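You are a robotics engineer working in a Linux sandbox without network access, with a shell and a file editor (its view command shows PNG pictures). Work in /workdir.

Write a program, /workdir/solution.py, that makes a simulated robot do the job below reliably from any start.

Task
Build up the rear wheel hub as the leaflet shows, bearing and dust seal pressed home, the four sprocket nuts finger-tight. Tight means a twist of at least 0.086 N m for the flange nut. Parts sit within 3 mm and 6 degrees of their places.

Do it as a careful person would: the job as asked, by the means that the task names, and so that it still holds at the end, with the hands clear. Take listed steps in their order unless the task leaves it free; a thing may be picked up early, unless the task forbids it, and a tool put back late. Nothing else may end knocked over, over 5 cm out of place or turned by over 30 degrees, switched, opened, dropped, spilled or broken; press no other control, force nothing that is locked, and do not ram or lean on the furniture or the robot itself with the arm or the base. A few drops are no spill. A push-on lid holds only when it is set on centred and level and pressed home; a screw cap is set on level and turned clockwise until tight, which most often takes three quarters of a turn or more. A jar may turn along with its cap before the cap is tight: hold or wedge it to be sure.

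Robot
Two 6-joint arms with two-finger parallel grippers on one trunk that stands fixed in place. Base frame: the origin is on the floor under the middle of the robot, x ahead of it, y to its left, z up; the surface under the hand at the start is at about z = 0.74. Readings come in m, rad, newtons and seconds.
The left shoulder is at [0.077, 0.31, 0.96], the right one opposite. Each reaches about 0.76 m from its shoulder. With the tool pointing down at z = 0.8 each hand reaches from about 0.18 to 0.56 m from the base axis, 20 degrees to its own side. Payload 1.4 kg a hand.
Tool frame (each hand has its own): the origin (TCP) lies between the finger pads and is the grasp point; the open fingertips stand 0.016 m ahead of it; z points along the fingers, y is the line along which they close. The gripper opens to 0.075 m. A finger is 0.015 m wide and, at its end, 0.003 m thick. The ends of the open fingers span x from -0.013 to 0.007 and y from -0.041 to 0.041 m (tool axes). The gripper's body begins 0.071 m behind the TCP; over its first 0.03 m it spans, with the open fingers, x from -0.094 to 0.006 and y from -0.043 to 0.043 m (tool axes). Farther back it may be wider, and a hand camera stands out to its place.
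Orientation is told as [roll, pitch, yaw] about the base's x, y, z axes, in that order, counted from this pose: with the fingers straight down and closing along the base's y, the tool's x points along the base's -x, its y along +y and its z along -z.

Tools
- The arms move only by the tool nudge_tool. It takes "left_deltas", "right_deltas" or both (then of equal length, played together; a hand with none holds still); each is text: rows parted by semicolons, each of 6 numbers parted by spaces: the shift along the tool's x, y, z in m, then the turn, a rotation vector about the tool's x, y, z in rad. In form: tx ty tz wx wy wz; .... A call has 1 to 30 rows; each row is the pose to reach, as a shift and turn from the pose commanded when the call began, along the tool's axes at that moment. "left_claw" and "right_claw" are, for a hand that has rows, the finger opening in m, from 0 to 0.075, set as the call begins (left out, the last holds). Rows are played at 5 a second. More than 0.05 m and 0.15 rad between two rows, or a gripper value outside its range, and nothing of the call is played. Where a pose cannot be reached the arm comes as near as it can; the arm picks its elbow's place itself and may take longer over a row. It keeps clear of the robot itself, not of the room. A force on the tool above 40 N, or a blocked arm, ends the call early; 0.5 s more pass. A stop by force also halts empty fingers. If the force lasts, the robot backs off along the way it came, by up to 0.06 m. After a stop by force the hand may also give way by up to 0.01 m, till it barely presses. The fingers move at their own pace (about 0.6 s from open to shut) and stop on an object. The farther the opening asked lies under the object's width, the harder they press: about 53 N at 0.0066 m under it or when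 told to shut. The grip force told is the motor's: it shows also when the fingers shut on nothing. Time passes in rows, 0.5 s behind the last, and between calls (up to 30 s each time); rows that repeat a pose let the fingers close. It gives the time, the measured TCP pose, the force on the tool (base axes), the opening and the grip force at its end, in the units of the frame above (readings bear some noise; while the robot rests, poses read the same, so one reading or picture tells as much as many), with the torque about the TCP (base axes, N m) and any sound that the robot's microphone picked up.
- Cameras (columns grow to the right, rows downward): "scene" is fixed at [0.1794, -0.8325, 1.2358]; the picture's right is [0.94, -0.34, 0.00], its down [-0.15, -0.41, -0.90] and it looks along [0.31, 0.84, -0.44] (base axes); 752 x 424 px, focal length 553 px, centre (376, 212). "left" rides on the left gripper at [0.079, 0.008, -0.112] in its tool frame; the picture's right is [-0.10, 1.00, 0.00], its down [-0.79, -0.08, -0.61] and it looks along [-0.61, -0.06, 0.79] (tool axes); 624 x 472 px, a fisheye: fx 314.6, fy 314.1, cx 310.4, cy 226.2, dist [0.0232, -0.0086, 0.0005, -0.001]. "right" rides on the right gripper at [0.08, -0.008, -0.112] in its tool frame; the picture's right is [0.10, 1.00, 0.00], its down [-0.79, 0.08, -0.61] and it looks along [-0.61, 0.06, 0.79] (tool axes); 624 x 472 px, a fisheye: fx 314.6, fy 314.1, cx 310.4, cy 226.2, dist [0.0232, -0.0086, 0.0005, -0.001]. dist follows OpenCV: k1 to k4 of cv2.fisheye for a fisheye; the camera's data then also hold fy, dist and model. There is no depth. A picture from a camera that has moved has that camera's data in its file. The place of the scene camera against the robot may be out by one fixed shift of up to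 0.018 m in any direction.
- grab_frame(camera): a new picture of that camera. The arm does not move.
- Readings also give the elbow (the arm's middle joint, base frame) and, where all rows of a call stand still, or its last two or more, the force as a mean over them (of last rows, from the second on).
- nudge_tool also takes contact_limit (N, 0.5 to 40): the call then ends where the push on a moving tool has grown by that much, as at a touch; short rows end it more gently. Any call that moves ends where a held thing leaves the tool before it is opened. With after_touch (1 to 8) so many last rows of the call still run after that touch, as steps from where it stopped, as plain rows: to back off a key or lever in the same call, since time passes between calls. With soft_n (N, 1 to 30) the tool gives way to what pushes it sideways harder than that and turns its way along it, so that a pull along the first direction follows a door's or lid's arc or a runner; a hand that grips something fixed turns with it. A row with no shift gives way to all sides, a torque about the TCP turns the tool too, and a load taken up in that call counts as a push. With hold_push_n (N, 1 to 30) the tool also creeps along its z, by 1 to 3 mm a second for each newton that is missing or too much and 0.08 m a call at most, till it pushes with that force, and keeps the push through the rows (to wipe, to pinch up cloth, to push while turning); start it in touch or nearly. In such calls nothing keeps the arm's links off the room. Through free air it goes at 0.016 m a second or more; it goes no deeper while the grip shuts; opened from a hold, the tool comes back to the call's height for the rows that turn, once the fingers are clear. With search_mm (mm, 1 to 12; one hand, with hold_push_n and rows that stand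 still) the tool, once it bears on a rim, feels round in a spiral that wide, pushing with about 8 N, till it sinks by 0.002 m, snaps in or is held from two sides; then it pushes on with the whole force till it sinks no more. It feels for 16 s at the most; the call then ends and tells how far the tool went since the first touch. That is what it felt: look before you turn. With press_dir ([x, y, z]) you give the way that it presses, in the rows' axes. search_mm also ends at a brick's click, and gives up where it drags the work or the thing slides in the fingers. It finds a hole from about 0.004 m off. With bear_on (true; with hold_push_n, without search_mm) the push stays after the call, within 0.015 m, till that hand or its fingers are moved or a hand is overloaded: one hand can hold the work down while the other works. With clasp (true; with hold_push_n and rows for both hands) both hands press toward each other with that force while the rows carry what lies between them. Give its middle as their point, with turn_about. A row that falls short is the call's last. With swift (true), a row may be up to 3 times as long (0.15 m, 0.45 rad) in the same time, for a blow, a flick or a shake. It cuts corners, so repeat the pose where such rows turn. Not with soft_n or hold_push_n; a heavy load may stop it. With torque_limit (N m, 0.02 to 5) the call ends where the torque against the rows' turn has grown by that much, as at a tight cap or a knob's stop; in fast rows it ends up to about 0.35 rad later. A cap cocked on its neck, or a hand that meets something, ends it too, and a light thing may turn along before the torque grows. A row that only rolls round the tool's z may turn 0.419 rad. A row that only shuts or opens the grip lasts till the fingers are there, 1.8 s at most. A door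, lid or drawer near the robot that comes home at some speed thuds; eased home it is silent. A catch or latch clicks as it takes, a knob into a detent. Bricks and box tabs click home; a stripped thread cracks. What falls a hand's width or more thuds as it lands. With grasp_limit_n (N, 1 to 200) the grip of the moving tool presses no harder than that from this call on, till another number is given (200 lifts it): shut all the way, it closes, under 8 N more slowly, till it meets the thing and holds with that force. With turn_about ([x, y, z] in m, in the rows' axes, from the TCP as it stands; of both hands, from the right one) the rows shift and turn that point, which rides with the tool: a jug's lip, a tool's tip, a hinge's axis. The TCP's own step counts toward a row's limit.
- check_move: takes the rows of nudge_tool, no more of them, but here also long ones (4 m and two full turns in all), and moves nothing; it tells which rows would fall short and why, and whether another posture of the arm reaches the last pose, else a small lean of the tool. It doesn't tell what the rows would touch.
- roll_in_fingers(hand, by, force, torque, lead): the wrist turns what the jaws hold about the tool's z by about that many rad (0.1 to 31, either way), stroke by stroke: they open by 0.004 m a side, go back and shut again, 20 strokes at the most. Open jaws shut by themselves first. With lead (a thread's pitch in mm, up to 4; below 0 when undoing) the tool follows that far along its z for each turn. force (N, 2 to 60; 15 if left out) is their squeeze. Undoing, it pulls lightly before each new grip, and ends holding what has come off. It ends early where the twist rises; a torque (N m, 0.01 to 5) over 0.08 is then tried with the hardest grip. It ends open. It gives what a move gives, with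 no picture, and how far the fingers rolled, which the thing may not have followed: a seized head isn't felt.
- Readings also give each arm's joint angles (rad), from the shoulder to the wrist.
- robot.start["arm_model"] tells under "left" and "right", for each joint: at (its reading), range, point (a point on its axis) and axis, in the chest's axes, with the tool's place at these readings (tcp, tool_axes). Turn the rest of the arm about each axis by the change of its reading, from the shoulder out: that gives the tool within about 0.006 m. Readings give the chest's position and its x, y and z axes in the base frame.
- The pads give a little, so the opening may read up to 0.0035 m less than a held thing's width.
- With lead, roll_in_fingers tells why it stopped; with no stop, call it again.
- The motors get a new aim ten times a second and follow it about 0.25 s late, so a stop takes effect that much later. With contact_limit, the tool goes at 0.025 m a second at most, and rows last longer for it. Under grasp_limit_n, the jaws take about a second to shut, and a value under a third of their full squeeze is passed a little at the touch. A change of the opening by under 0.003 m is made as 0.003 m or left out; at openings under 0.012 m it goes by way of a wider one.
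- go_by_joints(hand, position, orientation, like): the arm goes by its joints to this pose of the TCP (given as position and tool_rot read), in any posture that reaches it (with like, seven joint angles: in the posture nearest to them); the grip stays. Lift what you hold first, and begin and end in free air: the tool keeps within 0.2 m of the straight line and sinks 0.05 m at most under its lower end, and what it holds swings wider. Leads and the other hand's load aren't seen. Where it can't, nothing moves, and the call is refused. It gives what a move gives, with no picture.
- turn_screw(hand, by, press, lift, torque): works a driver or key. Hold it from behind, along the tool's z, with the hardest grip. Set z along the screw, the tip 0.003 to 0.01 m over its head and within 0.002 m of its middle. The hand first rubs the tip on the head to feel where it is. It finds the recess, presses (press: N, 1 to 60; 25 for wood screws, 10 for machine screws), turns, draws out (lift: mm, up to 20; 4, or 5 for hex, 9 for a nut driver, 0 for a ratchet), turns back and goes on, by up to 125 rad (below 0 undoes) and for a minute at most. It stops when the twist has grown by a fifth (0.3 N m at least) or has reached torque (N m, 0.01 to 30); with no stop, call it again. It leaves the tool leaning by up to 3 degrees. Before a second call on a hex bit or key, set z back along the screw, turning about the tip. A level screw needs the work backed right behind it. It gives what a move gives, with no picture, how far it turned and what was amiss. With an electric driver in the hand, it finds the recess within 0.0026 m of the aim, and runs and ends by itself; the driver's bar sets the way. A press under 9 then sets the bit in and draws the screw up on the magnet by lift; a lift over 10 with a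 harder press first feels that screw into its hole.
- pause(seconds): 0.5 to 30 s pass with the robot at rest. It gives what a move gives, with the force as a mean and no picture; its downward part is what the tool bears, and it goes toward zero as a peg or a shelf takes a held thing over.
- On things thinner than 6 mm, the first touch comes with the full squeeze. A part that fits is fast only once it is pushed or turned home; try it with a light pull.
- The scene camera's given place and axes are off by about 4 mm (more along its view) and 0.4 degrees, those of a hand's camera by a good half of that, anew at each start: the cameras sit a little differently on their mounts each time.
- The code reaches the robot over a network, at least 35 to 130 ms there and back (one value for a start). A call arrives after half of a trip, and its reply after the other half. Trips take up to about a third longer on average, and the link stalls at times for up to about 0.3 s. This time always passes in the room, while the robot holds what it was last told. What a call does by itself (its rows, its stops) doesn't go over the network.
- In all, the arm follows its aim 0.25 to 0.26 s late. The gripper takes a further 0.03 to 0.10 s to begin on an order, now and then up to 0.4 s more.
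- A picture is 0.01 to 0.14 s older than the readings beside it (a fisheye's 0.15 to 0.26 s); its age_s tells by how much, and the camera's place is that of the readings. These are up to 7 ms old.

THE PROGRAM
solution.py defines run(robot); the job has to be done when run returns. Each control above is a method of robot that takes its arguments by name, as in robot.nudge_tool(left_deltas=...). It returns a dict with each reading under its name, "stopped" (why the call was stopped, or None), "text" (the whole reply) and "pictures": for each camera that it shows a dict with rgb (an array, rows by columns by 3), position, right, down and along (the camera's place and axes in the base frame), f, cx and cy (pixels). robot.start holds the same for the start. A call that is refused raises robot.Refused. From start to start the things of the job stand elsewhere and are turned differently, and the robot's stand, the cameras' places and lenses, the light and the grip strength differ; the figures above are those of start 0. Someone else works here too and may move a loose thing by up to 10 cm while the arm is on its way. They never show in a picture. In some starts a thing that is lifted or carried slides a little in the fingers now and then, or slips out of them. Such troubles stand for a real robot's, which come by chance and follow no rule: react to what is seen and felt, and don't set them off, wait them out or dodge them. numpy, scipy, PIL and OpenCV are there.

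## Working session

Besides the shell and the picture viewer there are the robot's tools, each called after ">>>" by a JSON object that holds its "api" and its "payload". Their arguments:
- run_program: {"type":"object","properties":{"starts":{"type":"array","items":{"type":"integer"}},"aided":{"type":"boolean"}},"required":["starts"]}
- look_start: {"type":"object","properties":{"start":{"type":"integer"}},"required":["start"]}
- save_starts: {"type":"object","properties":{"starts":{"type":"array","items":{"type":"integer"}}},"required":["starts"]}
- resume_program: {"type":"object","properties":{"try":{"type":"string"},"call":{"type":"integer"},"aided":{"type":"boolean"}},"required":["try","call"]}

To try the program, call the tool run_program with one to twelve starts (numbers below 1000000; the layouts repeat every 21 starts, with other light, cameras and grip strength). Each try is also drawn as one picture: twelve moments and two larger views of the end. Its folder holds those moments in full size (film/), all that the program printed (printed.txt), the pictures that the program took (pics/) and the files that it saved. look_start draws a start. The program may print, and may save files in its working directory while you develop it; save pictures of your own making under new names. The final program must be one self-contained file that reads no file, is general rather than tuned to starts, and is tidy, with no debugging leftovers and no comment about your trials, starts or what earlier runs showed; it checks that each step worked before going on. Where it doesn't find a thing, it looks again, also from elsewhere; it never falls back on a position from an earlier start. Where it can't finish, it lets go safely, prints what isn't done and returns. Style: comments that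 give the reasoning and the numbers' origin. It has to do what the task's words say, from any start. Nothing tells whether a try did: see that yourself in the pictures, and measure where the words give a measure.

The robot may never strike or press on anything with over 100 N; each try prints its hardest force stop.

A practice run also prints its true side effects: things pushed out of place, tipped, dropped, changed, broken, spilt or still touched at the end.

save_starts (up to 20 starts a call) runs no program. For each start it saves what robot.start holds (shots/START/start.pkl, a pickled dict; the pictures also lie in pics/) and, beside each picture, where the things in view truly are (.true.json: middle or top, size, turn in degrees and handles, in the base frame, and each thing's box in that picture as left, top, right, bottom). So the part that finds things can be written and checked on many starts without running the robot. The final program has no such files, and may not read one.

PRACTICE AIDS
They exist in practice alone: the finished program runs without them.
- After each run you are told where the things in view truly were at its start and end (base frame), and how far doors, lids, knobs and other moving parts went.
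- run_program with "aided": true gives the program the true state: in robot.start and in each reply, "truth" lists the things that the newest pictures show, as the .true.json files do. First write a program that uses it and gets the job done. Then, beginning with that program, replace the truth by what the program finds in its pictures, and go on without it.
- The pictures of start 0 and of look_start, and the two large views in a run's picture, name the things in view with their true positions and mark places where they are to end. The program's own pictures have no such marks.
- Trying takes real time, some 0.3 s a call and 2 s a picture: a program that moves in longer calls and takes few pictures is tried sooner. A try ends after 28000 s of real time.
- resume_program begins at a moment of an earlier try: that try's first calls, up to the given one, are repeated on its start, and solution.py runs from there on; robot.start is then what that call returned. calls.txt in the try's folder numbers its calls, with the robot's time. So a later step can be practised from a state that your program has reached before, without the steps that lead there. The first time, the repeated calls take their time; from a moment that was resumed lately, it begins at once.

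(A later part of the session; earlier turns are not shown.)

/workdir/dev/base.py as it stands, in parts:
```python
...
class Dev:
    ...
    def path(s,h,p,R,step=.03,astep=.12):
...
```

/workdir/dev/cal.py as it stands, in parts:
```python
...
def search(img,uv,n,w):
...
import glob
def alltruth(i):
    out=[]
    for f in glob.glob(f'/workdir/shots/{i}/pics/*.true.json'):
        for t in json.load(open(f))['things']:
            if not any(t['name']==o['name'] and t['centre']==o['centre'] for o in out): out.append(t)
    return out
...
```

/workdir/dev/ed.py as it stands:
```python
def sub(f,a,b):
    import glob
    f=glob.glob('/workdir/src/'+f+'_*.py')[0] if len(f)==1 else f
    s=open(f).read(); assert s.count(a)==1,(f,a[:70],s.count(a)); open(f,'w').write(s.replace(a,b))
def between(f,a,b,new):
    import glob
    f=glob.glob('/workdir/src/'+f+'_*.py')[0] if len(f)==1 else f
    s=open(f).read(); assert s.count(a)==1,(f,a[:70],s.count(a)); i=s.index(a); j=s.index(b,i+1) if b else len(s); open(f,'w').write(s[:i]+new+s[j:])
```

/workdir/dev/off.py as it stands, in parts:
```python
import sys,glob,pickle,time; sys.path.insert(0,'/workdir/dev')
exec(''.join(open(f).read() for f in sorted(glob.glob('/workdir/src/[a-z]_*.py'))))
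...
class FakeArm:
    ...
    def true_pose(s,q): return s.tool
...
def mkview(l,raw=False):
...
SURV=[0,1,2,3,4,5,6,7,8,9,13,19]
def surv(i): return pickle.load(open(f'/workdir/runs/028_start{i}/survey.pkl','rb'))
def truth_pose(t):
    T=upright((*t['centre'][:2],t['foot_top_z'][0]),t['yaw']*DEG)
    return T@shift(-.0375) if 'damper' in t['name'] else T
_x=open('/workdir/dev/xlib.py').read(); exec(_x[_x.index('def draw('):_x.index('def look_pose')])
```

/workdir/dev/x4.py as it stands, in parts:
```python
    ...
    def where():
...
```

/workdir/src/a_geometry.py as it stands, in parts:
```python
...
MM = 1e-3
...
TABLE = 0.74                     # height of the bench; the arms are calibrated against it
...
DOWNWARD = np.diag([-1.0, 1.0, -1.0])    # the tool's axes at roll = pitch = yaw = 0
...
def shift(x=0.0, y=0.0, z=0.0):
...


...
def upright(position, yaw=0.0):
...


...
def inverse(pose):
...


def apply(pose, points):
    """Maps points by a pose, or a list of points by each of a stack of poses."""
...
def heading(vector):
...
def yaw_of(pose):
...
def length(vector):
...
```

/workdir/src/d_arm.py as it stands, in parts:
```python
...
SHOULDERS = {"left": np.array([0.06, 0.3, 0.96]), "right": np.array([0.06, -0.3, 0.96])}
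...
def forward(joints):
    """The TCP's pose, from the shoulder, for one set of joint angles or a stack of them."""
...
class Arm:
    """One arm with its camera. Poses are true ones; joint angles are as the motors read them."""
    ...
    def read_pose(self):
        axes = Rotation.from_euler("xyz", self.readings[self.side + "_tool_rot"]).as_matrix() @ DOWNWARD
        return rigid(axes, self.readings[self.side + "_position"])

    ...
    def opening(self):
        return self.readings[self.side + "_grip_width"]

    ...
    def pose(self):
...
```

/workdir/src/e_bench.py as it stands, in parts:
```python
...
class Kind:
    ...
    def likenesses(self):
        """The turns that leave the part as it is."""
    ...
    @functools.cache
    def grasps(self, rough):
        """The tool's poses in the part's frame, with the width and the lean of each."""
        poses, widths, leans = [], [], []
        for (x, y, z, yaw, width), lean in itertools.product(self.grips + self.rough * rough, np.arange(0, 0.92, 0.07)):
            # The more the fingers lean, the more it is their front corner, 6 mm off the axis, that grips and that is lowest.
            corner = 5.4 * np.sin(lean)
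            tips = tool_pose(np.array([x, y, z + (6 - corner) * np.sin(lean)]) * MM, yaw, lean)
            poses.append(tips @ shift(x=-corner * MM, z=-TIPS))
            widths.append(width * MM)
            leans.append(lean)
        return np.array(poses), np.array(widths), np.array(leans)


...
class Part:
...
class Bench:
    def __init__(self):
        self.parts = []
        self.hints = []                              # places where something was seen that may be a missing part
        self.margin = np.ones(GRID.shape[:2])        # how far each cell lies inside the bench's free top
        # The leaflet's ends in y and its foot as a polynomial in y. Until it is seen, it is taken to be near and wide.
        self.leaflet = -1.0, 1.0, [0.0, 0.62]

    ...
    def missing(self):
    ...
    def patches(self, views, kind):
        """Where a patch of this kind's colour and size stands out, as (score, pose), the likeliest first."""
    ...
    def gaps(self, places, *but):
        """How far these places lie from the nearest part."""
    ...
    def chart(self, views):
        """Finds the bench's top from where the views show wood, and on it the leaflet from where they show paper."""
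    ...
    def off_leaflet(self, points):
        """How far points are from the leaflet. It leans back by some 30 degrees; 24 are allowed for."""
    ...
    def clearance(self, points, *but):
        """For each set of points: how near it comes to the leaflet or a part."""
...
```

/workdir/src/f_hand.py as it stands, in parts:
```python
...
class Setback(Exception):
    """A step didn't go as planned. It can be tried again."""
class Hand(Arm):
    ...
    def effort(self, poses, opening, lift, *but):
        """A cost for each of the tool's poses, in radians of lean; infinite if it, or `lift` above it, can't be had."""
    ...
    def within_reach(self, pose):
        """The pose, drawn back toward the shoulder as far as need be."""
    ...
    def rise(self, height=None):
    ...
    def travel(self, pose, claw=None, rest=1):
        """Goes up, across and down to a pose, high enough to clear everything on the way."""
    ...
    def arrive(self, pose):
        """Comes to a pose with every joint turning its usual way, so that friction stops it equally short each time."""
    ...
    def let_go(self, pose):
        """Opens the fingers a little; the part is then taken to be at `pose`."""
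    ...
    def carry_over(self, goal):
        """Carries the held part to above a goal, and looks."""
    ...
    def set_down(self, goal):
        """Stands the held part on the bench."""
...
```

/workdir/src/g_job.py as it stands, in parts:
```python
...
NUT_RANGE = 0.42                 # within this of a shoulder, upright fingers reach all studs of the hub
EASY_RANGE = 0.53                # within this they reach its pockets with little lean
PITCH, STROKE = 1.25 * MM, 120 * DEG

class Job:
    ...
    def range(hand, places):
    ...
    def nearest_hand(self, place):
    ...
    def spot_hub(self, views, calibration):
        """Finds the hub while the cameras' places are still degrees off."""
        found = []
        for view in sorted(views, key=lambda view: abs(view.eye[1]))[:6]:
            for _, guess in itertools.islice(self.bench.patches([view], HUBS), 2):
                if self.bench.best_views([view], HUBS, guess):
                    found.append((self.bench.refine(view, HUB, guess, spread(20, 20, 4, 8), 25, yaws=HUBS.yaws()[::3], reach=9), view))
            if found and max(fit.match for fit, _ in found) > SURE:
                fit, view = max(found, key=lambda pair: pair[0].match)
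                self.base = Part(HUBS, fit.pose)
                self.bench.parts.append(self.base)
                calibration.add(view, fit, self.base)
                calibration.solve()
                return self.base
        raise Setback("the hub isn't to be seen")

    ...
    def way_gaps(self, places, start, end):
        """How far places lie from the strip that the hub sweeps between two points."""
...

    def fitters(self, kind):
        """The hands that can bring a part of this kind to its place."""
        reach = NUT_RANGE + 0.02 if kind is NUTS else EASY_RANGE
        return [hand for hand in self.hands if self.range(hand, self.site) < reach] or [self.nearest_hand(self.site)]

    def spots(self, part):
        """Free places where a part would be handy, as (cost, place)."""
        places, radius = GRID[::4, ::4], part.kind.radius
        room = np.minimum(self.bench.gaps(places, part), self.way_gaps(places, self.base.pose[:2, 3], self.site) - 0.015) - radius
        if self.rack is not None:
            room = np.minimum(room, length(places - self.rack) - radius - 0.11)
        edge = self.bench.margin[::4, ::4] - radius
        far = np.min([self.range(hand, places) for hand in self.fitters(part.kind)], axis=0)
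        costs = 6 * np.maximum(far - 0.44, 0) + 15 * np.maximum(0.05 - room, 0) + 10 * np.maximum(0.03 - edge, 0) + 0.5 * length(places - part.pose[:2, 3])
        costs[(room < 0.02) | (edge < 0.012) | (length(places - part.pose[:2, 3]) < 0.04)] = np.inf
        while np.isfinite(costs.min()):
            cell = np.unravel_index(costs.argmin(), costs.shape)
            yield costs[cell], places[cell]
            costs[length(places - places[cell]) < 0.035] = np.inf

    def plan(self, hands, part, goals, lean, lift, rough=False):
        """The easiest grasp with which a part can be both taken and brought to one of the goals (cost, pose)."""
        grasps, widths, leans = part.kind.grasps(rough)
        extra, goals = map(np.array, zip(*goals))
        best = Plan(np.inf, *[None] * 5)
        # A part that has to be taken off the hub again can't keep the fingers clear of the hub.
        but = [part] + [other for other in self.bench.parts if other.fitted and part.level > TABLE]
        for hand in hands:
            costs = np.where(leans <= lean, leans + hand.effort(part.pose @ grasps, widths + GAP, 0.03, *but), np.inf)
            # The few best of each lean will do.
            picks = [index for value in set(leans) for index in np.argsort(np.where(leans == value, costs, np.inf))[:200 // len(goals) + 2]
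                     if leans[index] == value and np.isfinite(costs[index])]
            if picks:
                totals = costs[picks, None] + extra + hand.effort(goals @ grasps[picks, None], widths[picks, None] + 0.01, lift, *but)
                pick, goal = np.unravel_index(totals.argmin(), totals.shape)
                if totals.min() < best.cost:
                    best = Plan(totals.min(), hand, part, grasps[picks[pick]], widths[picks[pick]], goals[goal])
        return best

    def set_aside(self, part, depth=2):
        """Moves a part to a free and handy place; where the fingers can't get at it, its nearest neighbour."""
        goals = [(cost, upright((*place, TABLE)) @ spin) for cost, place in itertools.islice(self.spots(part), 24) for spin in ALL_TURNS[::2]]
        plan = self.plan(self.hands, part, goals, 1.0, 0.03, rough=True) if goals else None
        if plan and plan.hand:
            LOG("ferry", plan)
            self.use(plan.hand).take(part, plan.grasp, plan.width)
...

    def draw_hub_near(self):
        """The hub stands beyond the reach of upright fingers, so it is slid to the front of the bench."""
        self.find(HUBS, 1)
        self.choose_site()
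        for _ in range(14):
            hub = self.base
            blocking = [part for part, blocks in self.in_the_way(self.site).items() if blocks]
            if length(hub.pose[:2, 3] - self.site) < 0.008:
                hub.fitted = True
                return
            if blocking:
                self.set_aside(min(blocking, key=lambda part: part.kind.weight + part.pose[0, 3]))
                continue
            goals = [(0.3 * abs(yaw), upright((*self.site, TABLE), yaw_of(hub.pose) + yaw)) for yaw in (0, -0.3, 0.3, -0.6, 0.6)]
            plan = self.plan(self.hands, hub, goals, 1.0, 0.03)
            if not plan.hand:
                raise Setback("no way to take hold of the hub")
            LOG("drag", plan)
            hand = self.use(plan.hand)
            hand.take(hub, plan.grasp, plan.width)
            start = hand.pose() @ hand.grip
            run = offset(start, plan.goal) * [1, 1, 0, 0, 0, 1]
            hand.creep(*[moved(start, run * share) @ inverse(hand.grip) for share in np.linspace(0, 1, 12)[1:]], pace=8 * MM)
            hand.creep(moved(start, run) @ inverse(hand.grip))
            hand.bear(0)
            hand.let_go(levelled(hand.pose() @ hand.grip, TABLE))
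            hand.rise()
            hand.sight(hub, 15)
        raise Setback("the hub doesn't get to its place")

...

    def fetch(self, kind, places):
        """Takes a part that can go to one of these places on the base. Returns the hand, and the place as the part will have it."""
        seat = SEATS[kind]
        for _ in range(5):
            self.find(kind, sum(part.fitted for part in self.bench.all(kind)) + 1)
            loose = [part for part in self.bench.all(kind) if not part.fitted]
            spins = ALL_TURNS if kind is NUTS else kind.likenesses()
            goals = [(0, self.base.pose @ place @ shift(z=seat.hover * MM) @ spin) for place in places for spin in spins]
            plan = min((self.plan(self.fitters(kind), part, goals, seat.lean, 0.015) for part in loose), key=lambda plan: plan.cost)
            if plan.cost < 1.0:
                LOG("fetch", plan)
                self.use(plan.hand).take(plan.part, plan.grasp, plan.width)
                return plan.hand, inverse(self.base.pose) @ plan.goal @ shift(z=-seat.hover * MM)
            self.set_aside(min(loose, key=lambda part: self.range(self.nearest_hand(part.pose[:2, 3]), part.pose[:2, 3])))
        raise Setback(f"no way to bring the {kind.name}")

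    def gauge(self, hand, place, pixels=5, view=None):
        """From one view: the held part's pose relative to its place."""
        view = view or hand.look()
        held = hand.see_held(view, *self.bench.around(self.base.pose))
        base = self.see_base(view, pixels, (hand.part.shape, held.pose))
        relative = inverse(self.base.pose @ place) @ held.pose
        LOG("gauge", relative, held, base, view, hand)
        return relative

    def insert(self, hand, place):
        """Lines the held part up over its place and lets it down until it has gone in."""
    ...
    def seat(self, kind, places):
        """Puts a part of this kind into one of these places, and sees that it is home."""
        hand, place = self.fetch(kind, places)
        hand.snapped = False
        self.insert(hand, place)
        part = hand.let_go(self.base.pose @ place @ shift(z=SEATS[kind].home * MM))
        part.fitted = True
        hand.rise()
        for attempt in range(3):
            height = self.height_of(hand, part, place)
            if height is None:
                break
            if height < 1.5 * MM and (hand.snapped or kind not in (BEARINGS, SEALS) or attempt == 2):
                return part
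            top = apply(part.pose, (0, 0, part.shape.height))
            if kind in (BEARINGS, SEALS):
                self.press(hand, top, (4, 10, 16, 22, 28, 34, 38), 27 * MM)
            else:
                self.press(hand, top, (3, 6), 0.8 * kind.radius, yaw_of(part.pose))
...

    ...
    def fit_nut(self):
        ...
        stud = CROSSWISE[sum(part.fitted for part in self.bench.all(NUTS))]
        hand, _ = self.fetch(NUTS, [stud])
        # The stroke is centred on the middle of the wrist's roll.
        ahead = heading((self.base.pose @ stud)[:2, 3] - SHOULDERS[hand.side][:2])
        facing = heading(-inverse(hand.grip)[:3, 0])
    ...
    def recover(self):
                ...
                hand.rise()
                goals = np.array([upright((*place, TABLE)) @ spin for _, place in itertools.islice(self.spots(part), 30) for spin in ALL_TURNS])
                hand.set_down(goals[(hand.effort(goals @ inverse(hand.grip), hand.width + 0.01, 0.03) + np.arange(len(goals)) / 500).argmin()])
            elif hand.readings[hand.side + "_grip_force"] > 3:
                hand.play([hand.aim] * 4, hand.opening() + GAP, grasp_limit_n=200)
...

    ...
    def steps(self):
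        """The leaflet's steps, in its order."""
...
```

```bash
cd /workdir; cat > /tmp/e.py <<'E'
import sys; sys.path.insert(0,'/workdir/dev')
from ed import *
sub('e','''        self.margin = np.ones(GRID.shape[:2])        # how far each cell lies inside the bench's free top
        # The leaflet's ends in y and its foot as a polynomial in y. Until it is seen, it is taken to be near and wide.
''','''        # How far each cell lies inside the bench's free top. Until that is seen, it is taken to be what both hands reach.
        self.margin = np.min((0.24, 0.35) - abs(GRID - (0.54, 0)), axis=-1)
        # The leaflet's ends in y and its foot as a polynomial in y. Until it is seen, it is taken to be near and wide.
''')
sub('g','''[:6]:
            for _, guess in itertools.islice(self.bench.patches([view], HUBS), 2):''',''':
            for _, guess in itertools.islice(self.bench.patches([view], HUBS), 4):''')
sub('/workdir/dev/off.py','''    return T@shift(-.0375) if 'damper' in t['name'] else T
''','''    return T
''')
E
python /tmp/e.py
cat > dev/mkbench.py <<'E'
# offline: chart+search on surveys -> pickles of margin/leaflet/parts (missing parts from the truth)
from off import *
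import off
off.LOG=lambda *a:None
NAMES=dict(hub='hub',carrier='carrier',sprocket='chain',damper='damper',bearing='bearing',seal='seal',tube='tube',collar='collar',nut='nut')
exec(open('/workdir/dev/cal.py').read().split('def alltruth')[0][:0]); import json
def alltruth(i):
    out=[]
    for f in glob.glob(f'/workdir/shots/{i}/pics/*.true.json'):
        for t in json.load(open(f))['things']:
            if not any(t['name']==o['name'] and t['centre']==o['centre'] for o in out): out.append(t)
    return out
R={}
for i in range(20):
    T=alltruth(i); B=Bench(); miss=[]
    if i in SURV:
        S=surv(i); V=[mkview(l) for l in S['views']]
        for l in S['views']:
            for t in l['truth']:
                if not any(u['name']==t['name'] and length(np.subtract(u['centre'],t['centre']))<.005 for u in T): T.append(t)
        B.parts.append(Part(HUBS,S['hub'])); B.chart(V); t0=time.time(); B.search(V); miss=[k.name for k in B.missing()]; print(i,'%.1fs'%(time.time()-t0),miss,[(k.name,round(float(s),2)) for s,k,p in B.hints][:6])
    P=[(k.name,truth_pose(t)) for k in KINDS for t in T if NAMES[k.name] in t['name'] and t['centre'][1]<.5 and t['centre'][0]<.9]
    lf=[t for t in T if 'leaf' in t['name']]
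    R[i]=dict(parts=P,margin=B.margin if i in SURV else None,leaflet=B.leaflet if i in SURV else None,lf=lf)
    print(i,len(P),B.leaflet if i in SURV else None,[(t['centre'],t.get('size'),t['yaw']) for t in lf][:1])
pickle.dump(R,open('/workdir/dev/benches.pkl','wb'))
E
cd dev; python mkbench.py
```

```text
0 6.2s [] []
0 16 (np.float64(-0.28750000000000875), np.float64(0.13499999999998225), array([-0.0104,  0.6922])) [([0.789, -0.075, 0.873], [0.42, 0.193, 0.265], -90.0)]
1 6.0s [] []
1 16 (np.float64(-0.18500000000001093), np.float64(0.23749999999998006), array([0.  , 0.68])) [([0.789, 0.025, 0.873], [0.42, 0.193, 0.265], -90.0)]
2 6.0s ['nut'] [('tube', 0.63), ('tube', 0.61), ('tube', 0.57)]
2 16 (np.float64(-0.31000000000000827), np.float64(0.10999999999998278), array([0.0237, 0.7583])) [([0.853, -0.077, 0.873], [0.42, 0.193, 0.265], -90.0)]
3 6.4s [] [('tube', 0.63)]
3 16 (np.float64(-0.1775000000000111), np.float64(0.24749999999997985), array([0.0061, 0.8051])) [([0.897, 0.029, 0.873], [0.42, 0.193, 0.265], -90.0)]
4 6.5s [] []
4 16 (np.float64(-0.32500000000000795), np.float64(0.0949999999999831), array([-0.0147,  0.7421])) [([0.839, -0.125, 0.873], [0.42, 0.193, 0.265], -90.0)]
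5 6.1s [] [('tube', 0.65)]
5 16 (np.float64(-0.18500000000001093), np.float64(0.23249999999998017), array([0.0135, 0.7362])) [([0.839, 0.025, 0.873], [0.42, 0.193, 0.265], -90.0)]
6 5.7s ['nut'] [('nut', 0.69)]
6 16 (np.float64(-0.3325000000000078), np.float64(0.0899999999999832), array([-0.0143,  0.7595])) [([0.839, -0.125, 0.873], [0.42, 0.193, 0.265], -90.0)]
7 7.2s ['collar'] []
7 16 (np.float64(-0.23250000000000992), np.float64(0.18499999999998118), array([-0.0117,  0.6853])) [([0.789, -0.025, 0.873], [0.42, 0.193, 0.265], -90.0)]
8 6.2s [] []
8 16 (np.float64(-0.07250000000001333), np.float64(0.3399999999999779), array([-0.1291,  0.6945])) [([0.767, 0.138, 0.873], [0.42, 0.193, 0.265], -83.0)]
9 6.9s ['collar'] [('collar', 0.58), ('collar', 0.51)]
9 16 (np.float64(-0.14250000000001184), np.float64(0.2774999999999792), array([-0.0604,  0.7046])) [([0.791, 0.056, 0.873], [0.42, 0.193, 0.265], -88.0)]
10 15 None []
11 15 None []
12 15 None []
13 5.7s [] []
13 15 (np.float64(-0.19000000000001083), np.float64(0.19999999999998086), array([-0.0143,  0.8037])) [([0.9, 0.022, 0.873], [0.42, 0.193, 0.265], -89.0)]
14 15 None []
15 15 None []
16 15 None []
17 15 None []
18 15 None []
19 5.4s [] []
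19 16 (np.float64(-0.24000000000000976), np.float64(0.17999999999998129), array([0.044 , 0.6934])) [([0.795, -0.016, 0.873], [0.42, 0.193, 0.265], -91.0)]
```

```bash
cd /workdir/dev; cat > dry.py <<'E'
# offline dry run of the planner on the true layouts
from off import *
import off
R=pickle.load(open('/workdir/dev/benches.pkl','rb')); KN={k.name:k for k in KINDS}
start=pickle.load(open('/workdir/shots/0/start.pkl','rb'))
class FR:
    class Refused(Exception): pass
FR.start=start
log=[]
def LOG(tag,*a):
    if tag in('ferry','drag','fetch'):
        p=a[0]; lean=np.arccos(-p.grasp[2,2]); log.append('%s%s.%s(%.1f,%.1f)'%({'ferry':'>>','drag':'==','fetch':''}[tag],p.part.kind.name[:3],p.hand.side[0],lean,p.cost))
    if tag=='site': log.append('site%s c%.1f from%s'%(a[0].round(2),a[1],a[2].round(2)))
off.LOG=LOG
def put(self,path,claw=None,**o):
    self.aim=path[-1]; P=shift(*SHOULDERS[self.side])@forward(self.aim)
    self.readings[self.side+'_position']=P[:3,3]; self.readings[self.side+'_tool_rot']=Rotation.from_matrix(P[:3,:3]@DOWNWARD).as_euler('xyz')
    if claw is not None and not self.part: self.readings[self.side+'_grip_width']=max(claw,0)
    self.rows=getattr(self,'rows',0)+len(path)+3
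    c=self.clearance(self.true_pose(np.array(path)),self.opening(),*[p for p in self.bench.parts if p.fitted or p is getattr(self,'tgt',None)]).min()
    if c<0: log.append('HIT%.0f'%(c*1e3))
Arm.play=put; Arm.anchor=lambda s:setattr(s,'adrift',False); Hand.give=lambda s,j,f,point=0:np.zeros(6)
def take(self,part,grasp,width):
    self.tgt=part; depth=part.shape.height-apply(grasp,(0,0,TIPS))[2]
    hover=self.within_reach(shift(z=max(depth+.03,.05))@part.pose@grasp); self.travel(hover,min(width+GAP,.075),rest=0); self.arrive(hover); self.arrive(part.pose@grasp)
    self.readings[self.side+'_grip_width']=width; self.bench.parts.remove(part); self.part,self.grip,self.width=part,inverse(grasp),width
Hand.take=take; Hand.look=lambda s:None; Hand.see_held=lambda s,*a:None; Hand.sight=lambda s,*a:None
def seat(self,kind,places):
    hand,place=self.fetch(kind,places); S=SEATS[kind]; g=self.base.pose@place@shift(z=S.hover*MM); hand.carry_over(g); hand.arrive(g@inverse(hand.grip)); hand.arrive(shift(z=(S.low-S.hover)*MM)@g@inverse(hand.grip))
    part=hand.let_go(self.base.pose@place@shift(z=S.home*MM)); part.fitted=True; hand.rise(); return part
Job.seat=seat
Job.fit_nut=lambda s:s.seat(NUTS,[CROSSWISE[sum(p.fitted for p in s.bench.all(NUTS))]])
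def find(s,kind,n):
    if len(s.bench.all(kind))<n: raise KeyError(kind.name)
Job.find=find
ims=[]
for i in (list(map(int,sys.argv[1:])) or range(20)):
    r=R[i]; J=Job(FR); B=J.bench; log.clear(); t0=time.time()
    B.parts=[Part(KN[n],P) for n,P in r['parts']]; J.base=B.all(HUBS)[0]; J.rack=B.all(SPROCKETS)[0].pose[:2,3].copy() if B.all(SPROCKETS) else None
    if r['margin'] is not None: B.margin,B.leaflet=r['margin'],r['leaflet']
    else:
        c=r['lf'][0]['centre'] if r['lf'] else (.8,0); B.leaflet=c[1]-.21,c[1]+.21,[0,c[0]-.098]; edge=min(.33,min(p.pose[0,3]-p.kind.radius*.5 for p in B.parts))
        B.margin=np.minimum(np.minimum(GRID[...,0]-edge,.55-abs(GRID[...,1])),B.off_leaflet(np.dstack([GRID,np.full(GRID.shape[:2],TABLE)])))
    for name,step in J.steps()[1:]:
        try: step()
        except Setback as e: log.append('!!%s: %s'%(name,e)); break
        except KeyError as e: log.append('(no %s)'%e)
    print(i,'%.0fs'%(time.time()-t0),'rows',sum(getattr(h,'rows',0) for h in J.hands),' '.join(log).replace('0.','.'),flush=True)
E
python dry.py 0 1 2 3 2>&1 | tail -30
```

```text
0 2s rows 2149 site[ .37 -.02] c2.0 from[ .51 -.08] >>dam.l(.0,.2) ==hub.r(.0,.0) tub.l(.4,.4) bea.l(.0,.2) dam.l(.0,.0) dam.l(.0,.0) dam.l(.0,.1) dam.l(.1,.3) car.r(.0,.0) spr.r(.0,.3) nut.r(.0,.2) nut.r(.0,.2) >>nut.r(.6,.8) nut.r(.0,.2) >>nut.r(.7,.9) nut.r(.0,.1) sea.l(.0,.4) >>col.r(.5,.6) col.r(.0,.0)
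1 1s rows 1931 site[ .38 -.03] c.3 from[.52 .03] ==hub.l(.0,.1) tub.l(.4,.4) bea.l(.0,.4) dam.l(.0,.0) dam.l(.0,.1) dam.l(.1,.3) >>dam.l(.8,.9) dam.l(.0,.1) car.r(.0,.1) spr.r(.0,.3) nut.r(.0,.1) nut.r(.0,.2) nut.r(.0,.2) nut.r(.0,.2) sea.l(.0,.3) >>col.l(.6,.7) col.l(.0,.0)
/workdir/dev/dry.py:12: RuntimeWarning: invalid value encountered in arccos
  p=a[0]; lean=np.arccos(-p.grasp[2,2]); log.append('%s%s.%s(%.1f,%.1f)'%({'ferry':'>>','drag':'==','fetch':''}[tag],p.part.kind.name[:3],p.hand.side[0],lean,p.cost))
2 3s rows 1495 site[ .41 -.07] c4.5 from[ .55 -.04] >>sea.r(.0,.2) >>tub.r(.0,.2) ==hub.r(nan,.1) tub.r(.0,.0) bea.l(.0,.2) dam.l(.0,.1) dam.l(.1,.1) >>dam.l(.4,.5) dam.l(.1,.3) >>dam.l(.8,1.0) >>dam.l(nan,.0) >>dam.l(nan,.0) >>dam.l(nan,.0) >>dam.l(nan,.0) !!damper 4: no way to bring the damper
3 2s rows 1451 site[ .46 -.18] c8.2 from[.65 .05] >>car.r(.0,.3) ==hub.l(.6,.7) >>tub.l(.0,.4) tub.r(.0,.0) bea.r(.4,.5) >>dam.l(.0,1.0) >>dam.l(.0,1.1) dam.r(.3,.4) >>dam.l(.0,1.1) >>dam.l(.0,1.1) >>dam.l(.0,1.0) >>dam.l(.0,1.1) >>dam.l(.0,1.0) !!damper 2: no way to bring the damper
```

```bash
cd /workdir/dev; sed -i 's/np.arccos(-p.grasp\[2,2\])/np.arccos(min(1,-p.grasp[2,2]))/' dry.py; python dry.py $(seq 4 19) 2>&1 | tail -30; cat plotlay.py
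```

```text
4 3s rows 3179 site[ .43 -.11] c3.4 from[ .5  -.13] >>nut.r(.0,.2) ==hub.r(.0,.0) >>tub.r(.4,.7) tub.r(.0,.0) >>bea.l(.0,.5) bea.r(.0,.1) >>dam.l(.0,1.0) >>dam.r(.5,1.2) dam.r(.0,.0) >>dam.l(.0,1.2) >>dam.r(.5,1.2) dam.r(.0,.1) >>dam.r(.7,1.3) dam.r(.0,.1) >>dam.l(.7,1.7) >>dam.r(.4,1.0) dam.r(.0,.1) car.r(.0,.0) spr.r(.4,.7) nut.r(.0,.2) nut.r(.0,.2) nut.r(.0,.2) nut.r(.0,.2) sea.r(.0,.6) >>col.r(.9,1.1) col.r(.0,.0)
5 3s rows 1630 site[ .42 -.09] c5.7 from[.56 .04] >>bea.r(.0,.2) >>car.r(.0,.2) ==hub.l(.0,.1) tub.l(.0,.1) bea.r(.0,.1) dam.l(.1,.1) >>dam.l(.4,.5) dam.l(.2,.3) >>dam.l(.4,.5) dam.l(.2,.3) >>dam.l(.8,.9) >>dam.l(.0,.0) >>dam.l(.0,.0) >>dam.l(.0,.0) >>dam.l(.0,.0) !!damper 4: no way to bring the damper
6 2s rows 2570 site[ .44 -.14] c5.4 from[ .58 -.11] >>tub.r(.0,.2) >>bea.r(.0,.3) ==hub.r(.0,.1) tub.r(.0,.0) bea.r(.0,.1) dam.r(.0,.1) >>dam.l(.0,.5) dam.r(.1,.1) >>dam.l(.0,.6) dam.r(.1,.2) >>dam.l(.7,1.3) dam.r(.0,.1) car.r(.0,.0) spr.r(.4,.7) nut.r(.0,.1) nut.r(.0,.2) nut.r(.0,.2) >>nut.r(.6,.7) nut.r(.0,.1) sea.r(.0,.4) >>col.l(.4,.6) col.r(.0,.0)
7 2s rows 1995 site[ .38 -.03] c.2 from[.46 .  ] ==hub.l(.0,.0) >>tub.l(.5,.6) tub.l(.0,.0) bea.l(.0,.1) dam.l(.0,.1) dam.l(.0,.1) dam.l(.0,.1) dam.l(.1,.2) car.r(.0,.0) spr.r(.0,.3) nut.r(.0,.1) nut.r(.0,.1) nut.r(.0,.2) >>nut.r(.6,.7) nut.r(.0,.2) >>sea.r(.7,.9) sea.l(.0,.3) col.l(.0,.0)
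8 2s rows 2080 site[ .38 -.03] c2.7 from[.41 .05] >>car.r(.0,.1) ==hub.l(.0,.0) tub.l(.0,.0) bea.l(.0,.1) dam.l(.0,.0) dam.l(.0,.0) dam.l(.0,.1) >>dam.l(.6,.8) dam.l(.0,.1) car.r(.0,.0) spr.r(.0,.3) nut.r(.0,.1) nut.r(.0,.2) nut.r(.0,.3) >>nut.l(.4,.6) nut.r(.0,.2) sea.l(.0,.4) col.l(.4,.4)
9 2s rows 1969 site[ .37 -.03] c1.8 from[.49 .04] >>nut.r(.0,.3) ==hub.l(.1,.1) tub.l(.0,.1) bea.l(.0,.1) dam.r(.0,.0) dam.l(.0,.0) dam.l(.0,.1) dam.l(.2,.4) car.r(.0,.0) spr.r(.0,.3) nut.r(.0,.2) nut.r(.0,.2) nut.r(.0,.2) nut.r(.0,.4) >>sea.l(.6,.7) sea.l(.0,.3) col.l(.4,.4)
10 2s rows 2012 site[ .41 -.09] c2.9 from[ .54 -.06] >>bea.r(.0,.1) ==hub.r(.0,.1) tub.l(.0,.1) bea.r(.0,.1) dam.l(.0,.1) dam.l(.0,.1) dam.l(.3,.6) >>dam.l(.6,.7) dam.l(.3,.6) car.r(.0,.0) spr.r(.0,.3) nut.r(.0,.1) nut.r(.0,.2) nut.r(.0,.2) nut.r(.0,.4) sea.l(.0,.4) col.r(.0,.2)
11 2s rows 2223 site[ .38 -.06] c4.1 from[ .51 -.08] >>dam.l(.0,.2) >>nut.r(.5,.8) ==hub.r(.0,.0) tub.r(.0,.0) bea.l(.0,.2) dam.l(.0,.1) dam.l(.1,.2) dam.l(.0,.2) >>dam.l(.4,.5) dam.l(.0,.1) car.r(.0,.0) spr.r(.0,.3) nut.r(.0,.1) nut.r(.0,.1) nut.r(.0,.2) >>nut.r(.4,.5) nut.r(.0,.1) sea.l(.0,.5) col.r(.1,.1)
12 2s rows 1571 site[ .41 -.07] c3.6 from[ .52 -.14] >>dam.l(.0,.1) >>nut.r(.0,.5) ==hub.r(.0,.0) tub.l(.0,.1) >>bea.l(.6,.7) bea.l(.0,.2) dam.r(.0,.0) dam.l(.1,.2) dam.l(.1,.2) >>dam.l(.3,.5) >>dam.l(.0,.0) >>dam.l(.0,.0) >>dam.l(.0,.0) >>dam.l(.0,.0) !!damper 4: no way to bring the damper
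13 1s rows 1118 site[ .46 -.2 ] c9.4 from[.67 .03] >>nut.r(.1,.3) >>car.r(.0,.4) ==hub.l(.8,.8) tub.r(.0,.1) bea.r(.4,.6) >>dam.l(.0,1.0) >>dam.l(.0,1.3) >>dam.l(.0,.9) >>dam.l(.0,1.3) >>dam.l(.0,.9) !!damper 1: no way to bring the damper
14 2s rows 1533 site[ .41 -.08] c1.5 from[ .44 -.02] ==hub.r(.0,.0) >>tub.r(.7,.9) tub.l(.0,.1) >>bea.l(.4,.5) bea.l(.0,.2) dam.l(.0,.1) dam.l(.1,.3) >>dam.l(.5,.6) dam.r(.0,.2) >>dam.l(.5,.6) >>dam.l(.0,.0) >>dam.l(.0,.0) >>dam.l(.0,.0) >>dam.l(.0,.0) !!damper 4: no way to bring the damper
15 1s rows 1793 site[ .38 -.04] c.2 from[ .47 -.03] ==hub.r(.0,.0) tub.l(.0,.1) bea.l(.0,.1) dam.l(.0,.0) dam.l(.0,.1) dam.l(.0,.1) >>dam.l(.4,.5) dam.l(.1,.2) car.r(.0,.0) spr.r(.0,.3) nut.r(.0,.1) nut.r(.0,.2) nut.r(.0,.2) nut.r(.0,.2) sea.l(.0,.4) col.r(.0,.1)
16 2s rows 1257 site[ .41 -.07] c2.5 from[.42 .01] >>nut.r(.0,.2) ==hub.r(.0,.0) tub.l(.0,.1) bea.r(.4,.5) dam.l(.0,.1) dam.l(.1,.2) >>dam.r(.6,.7) >>dam.l(.0,.0) >>dam.l(.0,.0) >>dam.l(.0,.0) >>dam.l(.0,.0) !!damper 3: no way to bring the damper
17 2s rows 2061 site[ .39 -.05] c4.5 from[ .53 -.03] >>tub.l(.0,.1) >>nut.r(.0,.2) ==hub.r(.0,.1) tub.l(.0,.0) bea.l(.4,.5) dam.l(.0,.1) dam.l(.0,.1) dam.l(.0,.1) dam.l(.0,.1) car.r(.0,.0) spr.r(.0,.3) nut.r(.0,.1) nut.r(.0,.1) nut.r(.0,.2) >>nut.r(.4,.6) nut.r(.0,.2) sea.l(.0,.4) col.r(.0,.0)
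18 2s rows 2269 site[ .41 -.08] c4.0 from[ .57 -.02] >>dam.l(.3,.5) >>bea.l(.0,.2) ==hub.r(.0,.3) tub.l(.0,.1) bea.l(.0,.2) dam.r(.0,.0) dam.l(.0,.1) dam.l(.1,.2) dam.l(.2,.3) car.r(.0,.0) spr.r(.0,.3) nut.r(.0,.2) nut.r(.0,.2) nut.r(.0,.2) >>nut.r(.5,.7) nut.r(.0,.2) >>sea.l(.4,.4) sea.l(.0,.4) col.l(.0,.2)
19 2s rows 1990 site[ .38 -.03] c.1 from[ .41 -.02] ==hub.l(.0,.0) tub.l(.0,.0) bea.l(.0,.1) dam.l(.0,.0) dam.l(.1,.1) >>dam.l(.4,.4) dam.l(.0,.1) >>dam.l(.8,1.0) dam.l(.0,.2) car.r(.0,.0) spr.r(.0,.3) nut.r(.0,.2) nut.r(.0,.2) nut.r(.0,.2) nut.r(.0,.3) >>sea.r(.7,.9) sea.r(.0,.3) col.l(.4,.5)
from cal import *
ims=[]
for i in range(20):
    s=pickle.load(open(f'/workdir/shots/{i}/start.pkl','rb')); p=s['pictures']['scene']
    S=330; xs=np.arange(.95,0,-1/S); ys=np.arange(.65,-.65,-1/S); X=np.stack(np.broadcast_arrays(xs[:,None],ys[None],.74),-1)
    C=(X-p['position'])@camR(p); uv=proj(p,C).astype(np.float32); uv[C[...,2]<.05]=-1
    im=cv2.remap(p['rgb'][...,::-1].copy(),uv[...,0],uv[...,1],cv2.INTER_LINEAR)
    px=lambda c:(int((.65-c[1])*S),int((.95-c[0])*S))
    for h in BASE:
        cv2.circle(im,px(BASE[h]),int(.45*S),(255,255,255),1,cv2.LINE_AA); cv2.circle(im,px(BASE[h]),int(.58*S),(160,160,160),1,cv2.LINE_AA)
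    col=dict(hub=(255,255,255),tube=(255,0,255),damper=(255,128,0),carrier=(200,200,0),chain=(0,128,255),collar=(255,200,200),bearing=(0,0,255),seal=(0,255,0),nut=(0,255,255))
    for t in alltruth(i):
        for k,c in col.items():
            if k in t['name']: cv2.circle(im,px(t['centre']),int(max(t['size'][:2])/2*S),c,1,cv2.LINE_AA); break
    cv2.putText(im,str(i),(5,20),0,.7,(0,255,255),2); ims.append(im[:int(.8*S)])
cv2.imwrite('/workdir/v/m.png',np.vstack([np.hstack(ims[i:i+4]) for i in range(0,20,4)]))
```

```bash
cd /workdir; cat > /tmp/e.py <<'E'
import sys; sys.path.insert(0,'/workdir/dev')
from ed import *
between('g','    def fitters(self, kind):','    def draw_hub_near','''    def spots(self, part):
        """Free places for a part in all its turns, as costs and poses; those near the hub's site cost least."""
        places, radius = GRID[::8, ::8], part.kind.radius
        room = np.minimum(self.bench.gaps(places, part), self.way_gaps(places, self.base.pose[:2, 3], self.site) - 0.015) - radius
        if self.rack is not None:
            room = np.minimum(room, length(places - self.rack) - radius - 0.11)
        edge, way = self.bench.margin[::8, ::8] - radius, length(places - part.pose[:2, 3])
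        far = np.min([self.range(hand, places) + max(self.range(hand, self.site) - 0.48, 0) * 2 for hand in self.hands], axis=0)
        costs = 6 * np.maximum(far - 0.44, 0) + 15 * np.maximum(0.05 - room, 0) + 10 * np.maximum(0.03 - edge, 0) + 0.5 * way
        free = (room > 0.02) & (edge > 0.012) & (way > 0.04) & (far < 0.68)
        spins = ALL_TURNS[::2]
        return np.repeat(costs[free], len(spins)), np.array([upright((*place, TABLE)) @ spins for place in places[free]]).reshape(-1, 4, 4)

    def plans(self, hands, part, starts, goals, extra=0, lean=1.0, rough=False):
        """From each pose in `starts`, the easiest way to take a part and bring it to one of the goals, which may cost `extra`."""
        grasps, widths, leans = part.kind.grasps(lean, rough)
        # A part that has to be taken off the hub again can't keep the fingers clear of the hub.
        but = [part] + [other for other in self.bench.parts if other.fitted and part.level > TABLE]
        plans = [Plan(np.inf, *[None] * 5)] * len(starts)
        for hand in hands:
            def taking(picks):
                return hand.effort(starts[:, None] @ grasps[picks], widths[picks] + GAP, 0.03, *but)

            def putting(picks):
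                return (hand.effort(goals[:, None] @ grasps[picks], widths[picks] + 0.01, 0.02, *but).T + extra).T

            # The end with the fewer poses tells which grasps of each lean are worth trying at the other.
            costs, few = (taking if len(starts) < len(goals) else putting)(slice(None)).min(axis=0), 200 // max(len(starts), len(goals)) + 3
            picks = [index for value in set(leans) for index in np.argsort(np.where(leans == value, costs, np.inf))[:few]
                     if leans[index] == value and np.isfinite(costs[index])]
            if picks:
                ends = putting(picks)
                for start, totals in enumerate(taking(picks) + leans[picks] + ends.min(axis=0)):
                    best = totals.argmin()
                    if totals[best] < plans[start].cost:
                        plans[start] = Plan(totals[best], hand, part, grasps[picks[best]], widths[picks[best]], goals[ends[:, best].argmin()])
        return plans

    def set_aside(self, part, onward=None, depth=2):
        """Moves a part to a free place from where `onward` costs little; if the fingers can't get at it, its nearest neighbour."""
        costs, goals = self.spots(part)
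        if len(goals):
            costs += np.minimum([plan.cost for plan in onward(part, goals)], 2.5) * 1.5 if onward else 0
            for best in np.array_split(costs.argsort(), len(costs) // 500 + 1):
                plan, = self.plans(self.hands, part, part.pose[None], goals[best], costs[best], rough=True)
                if plan.hand:
                    LOG("ferry", plan)
                    self.use(plan.hand).take(part, plan.grasp, plan.width)
                    return plan.hand.set_down(plan.goal)
        neighbours = [other for other in self.bench.parts if other is not part and other is not self.base and not other.fitted]
        if not depth or not neighbours:
            raise Setback(f"no way to take the {part.kind.name}")
        return self.set_aside(min(neighbours, key=lambda other: length(other.pose[:2, 3] - part.pose[:2, 3]) - other.kind.radius), None, depth - 1)

''')
sub('g','''            goals = [(0.3 * abs(yaw), upright((*self.site, TABLE), yaw_of(hub.pose) + yaw)) for yaw in (0, -0.3, 0.3, -0.6, 0.6)]
            plan = self.plan(self.hands, hub, goals, 1.0, 0.03)
''','''            yaws = np.arange(-2, 3) * 0.3
            goals = np.array([upright((*self.site, TABLE), yaw_of(hub.pose) + yaw) for yaw in yaws])
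            plan, = self.plans(self.hands, hub, hub.pose[None], goals, 0.3 * abs(yaws))
''')
between('g','    def fetch(self, kind, places):','    def gauge(','''    def fetch(self, kind, places, hands):
        """Takes a part that can go to one of these places on the base. Returns the hand, and the place as the part will have it."""
        seat, spins = SEATS[kind], ALL_TURNS if kind is NUTS else kind.likenesses()

        def onward(part, starts):
            goals = np.concatenate([self.base.pose @ place @ shift(z=seat.hover * MM) @ spins for place in places])
            return self.plans(hands, part, starts, goals, lean=seat.lean)

        for _ in range(5):
            self.find(kind, sum(part.fitted for part in self.bench.all(kind)) + 1)
            loose = [part for part in self.bench.all(kind) if not part.fitted]
            plan = min((onward(part, part.pose[None])[0] for part in loose), key=lambda plan: plan.cost)
            if plan.cost < 1.0:
                LOG("fetch", plan)
                self.use(plan.hand).take(plan.part, plan.grasp, plan.width)
                return plan.hand, inverse(self.base.pose) @ plan.goal @ shift(z=-seat.hover * MM)
            self.set_aside(min(loose, key=lambda part: length(part.pose[:2, 3] - self.site)), onward)
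        raise Setback(f"no way to bring the {kind.name}")

''')
sub('g','hand, place = self.fetch(kind, places)','hand, place = self.fetch(kind, places, self.hands)')
sub('g','''        hand, _ = self.fetch(NUTS, [stud])
''','''        at = (self.base.pose @ stud)[:3, 3]
        hands = [hand for hand in self.hands if self.range(hand, at) < 0.46] or [self.nearest_hand(at)]
        hand, _ = self.fetch(NUTS, [stud], hands)
''')
sub('g','''        ahead = heading((self.base.pose @ stud)[:2, 3] - SHOULDERS[hand.side][:2])''','''        ahead = heading(at - SHOULDERS[hand.side])''')
sub('g','''EASY_RANGE = 0.53                # within this they reach its pockets with little lean
''','')
sub('g','''                goals = np.array([upright((*place, TABLE)) @ spin for _, place in itertools.islice(self.spots(part), 30) for spin in ALL_TURNS])
                hand.set_down(goals[(hand.effort(goals @ inverse(hand.grip), hand.width + 0.01, 0.03) + np.arange(len(goals)) / 500).argmin()])
''','''                costs, goals = self.spots(part)
                hand.set_down(goals[(costs + hand.effort(goals @ inverse(hand.grip), hand.width + 0.01, 0.02)).argmin()])
''')
sub('e','''    def grasps(self, rough):''','''    def grasps(self, most, rough):''')
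sub('e','''np.arange(0, 0.92, 0.07)):''','''np.arange(0, min(most, 0.92), 0.07)):''')
sub('e','''"""The tool's poses in the part's frame, with the width and the lean of each."""''','''"""The tool's poses in the part's frame, with the width and the lean (up to `most`) of each."""''')
sub('/workdir/dev/dry.py','self.fetch(kind,places)','self.fetch(kind,places,self.hands if kind is not NUTS else [h for h in self.hands if self.range(h,(self.base.pose@places[0])[:3,3])<.46] or [self.nearest_hand(self.site)])')
E
python /tmp/e.py; cd dev; (python dry.py $(seq 0 9) > /tmp/a.txt 2>&1 & python dry.py $(seq 10 19) >/tmp/b.txt 2>&1; wait); cat /tmp/a.txt /tmp/b.txt | sed 's/ [a-z]\{3\}\.[lr](\.[0-3],\.[0-4])//g'
```

```text
0 8s rows 2147 site[ .37 -.02] c2.0 from[ .51 -.08] >>dam.l(.0,.2) ==hub.r(.0,.0) tub.l(.4,.4) >>nut.r(.6,1.0) >>nut.r(.7,1.2) >>col.r(.5,.7)
1 8s rows 1933 site[ .38 -.03] c.3 from[.52 .03] ==hub.l(.0,.1) tub.l(.4,.4) >>dam.l(.8,1.0) >>col.l(.6,.8)
2 7s rows 2527 site[ .41 -.07] c4.5 from[ .55 -.04] >>sea.r(.0,.2) >>tub.r(.0,.2) ==hub.r(.0,.1) >>dam.l(.8,1.6) >>dam.l(.4,1.2) spr.r(.4,.7) >>nut.r(.8,1.5) >>col.l(.5,.8)
3 3s rows 2164 site[ .46 -.18] c8.2 from[.65 .05] >>car.r(.0,.3) ==hub.l(.6,.7) >>tub.l(.0,.5) bea.r(.4,.5) >>dam.r(.7,1.4) >>dam.l(.5,1.8) >>dam.l(.4,2.0) >>dam.l(.6,2.2) spr.r(.5,.8) !!nut 4: no way to take the nut
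4 6s rows 2330 site[ .43 -.11] c3.4 from[ .5  -.13] >>nut.r(.0,.2) ==hub.r(.0,.0) >>tub.r(.4,.7) bea.l(.4,.5) dam.l(.3,.5) >>dam.r(.7,1.4) >>dam.l(.9,2.4) spr.r(.4,.7) sea.r(.0,.6) >>col.r(.9,1.2)
5 7s rows 2462 site[ .42 -.09] c5.7 from[.56 .04] >>bea.r(.0,.2) >>car.r(.0,.2) ==hub.l(.0,.1) >>dam.l(.8,1.5) >>dam.l(.4,1.3) >>dam.l(.4,1.7) spr.r(.5,.8) >>col.l(.8,1.3)
6 6s rows 2567 site[ .44 -.14] c5.4 from[ .58 -.11] >>tub.r(.0,.2) >>bea.r(.0,.4) ==hub.r(.0,.1) >>dam.l(.0,.5) >>dam.l(.7,1.5) >>dam.l(.0,.7) spr.r(.4,.7) >>nut.r(.6,.9) >>col.l(.4,.7)
7 9s rows 1992 site[ .38 -.03] c.2 from[.46 .  ] ==hub.l(.0,.0) >>tub.l(.5,.7) >>nut.r(.6,.9) >>sea.r(.7,1.4)
8 5s rows 2007 site[ .38 -.03] c2.7 from[.41 .05] >>car.r(.0,.1) ==hub.l(.0,.0) >>dam.l(.6,1.0) >>nut.l(.3,.6) col.l(.4,.4)
9 5s rows 2048 site[ .37 -.03] c1.8 from[.49 .04] >>nut.l(.0,.1) ==hub.l(.1,.1) >>sea.l(.6,1.3) col.l(.4,.4)
10 3s rows 2148 site[ .41 -.09] c2.9 from[ .54 -.06] >>bea.r(.0,.1) ==hub.r(.0,.1) >>dam.l(.1,1.1) dam.l(.3,.5) >>dam.l(.6,1.9)
11 4s rows 2199 site[ .38 -.06] c4.1 from[ .51 -.08] >>dam.l(.0,.2) >>nut.r(.5,.8) ==hub.r(.0,.0) >>dam.l(.4,.7) >>nut.r(.4,.8) sea.l(.0,.5)
12 4s rows 2230 site[ .41 -.07] c3.6 from[ .52 -.14] >>dam.l(.0,.1) >>nut.r(.0,.5) ==hub.r(.0,.0) >>bea.l(.6,1.1) >>dam.l(.3,1.4)
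13 5s rows 2068 site[ .46 -.2 ] c9.4 from[.67 .03] >>nut.r(.1,.3) >>car.r(.0,.4) ==hub.l(.8,.8) bea.r(.4,.6) >>dam.l(.0,1.8) >>dam.l(.7,2.3) >>dam.l(.0,1.9) >>col.l(.4,.9) >>sea.r(.0,.7) >>spr.r(.7,1.7) >>col.l(.0,.4) >>col.l(.0,.3) !!damper 4: no way to bring the damper
14 6s rows 2150 site[ .41 -.08] c1.5 from[ .44 -.02] ==hub.r(.0,.0) >>tub.r(.7,1.1) >>bea.l(.4,.9) >>dam.l(.5,1.0) >>dam.l(.5,1.0) sea.l(.0,.5)
15 2s rows 1806 site[ .38 -.04] c.2 from[ .47 -.03] ==hub.r(.0,.0) >>dam.l(.4,.8)
16 2s rows 2100 site[ .41 -.07] c2.5 from[.42 .01] >>nut.r(.0,.2) ==hub.r(.0,.0) bea.r(.4,.5) >>dam.r(.6,1.0) >>dam.l(.6,1.1) sea.l(.0,.6)
17 3s rows 2075 site[ .39 -.05] c4.5 from[ .53 -.03] >>tub.l(.0,.1) >>nut.r(.0,.2) ==hub.r(.0,.1) bea.l(.4,.5) >>nut.r(.4,.9)
18 4s rows 2281 site[ .41 -.08] c4.0 from[ .57 -.02] >>dam.l(.3,.5) >>bea.l(.0,.2) ==hub.r(.0,.3) >>nut.r(.5,1.0) >>sea.l(.4,1.2)
19 9s rows 1988 site[ .38 -.03] c.1 from[ .41 -.02] ==hub.l(.0,.0) >>dam.l(.4,.6) >>dam.l(.8,1.2) >>sea.r(.7,1.5) col.l(.4,.5)
```

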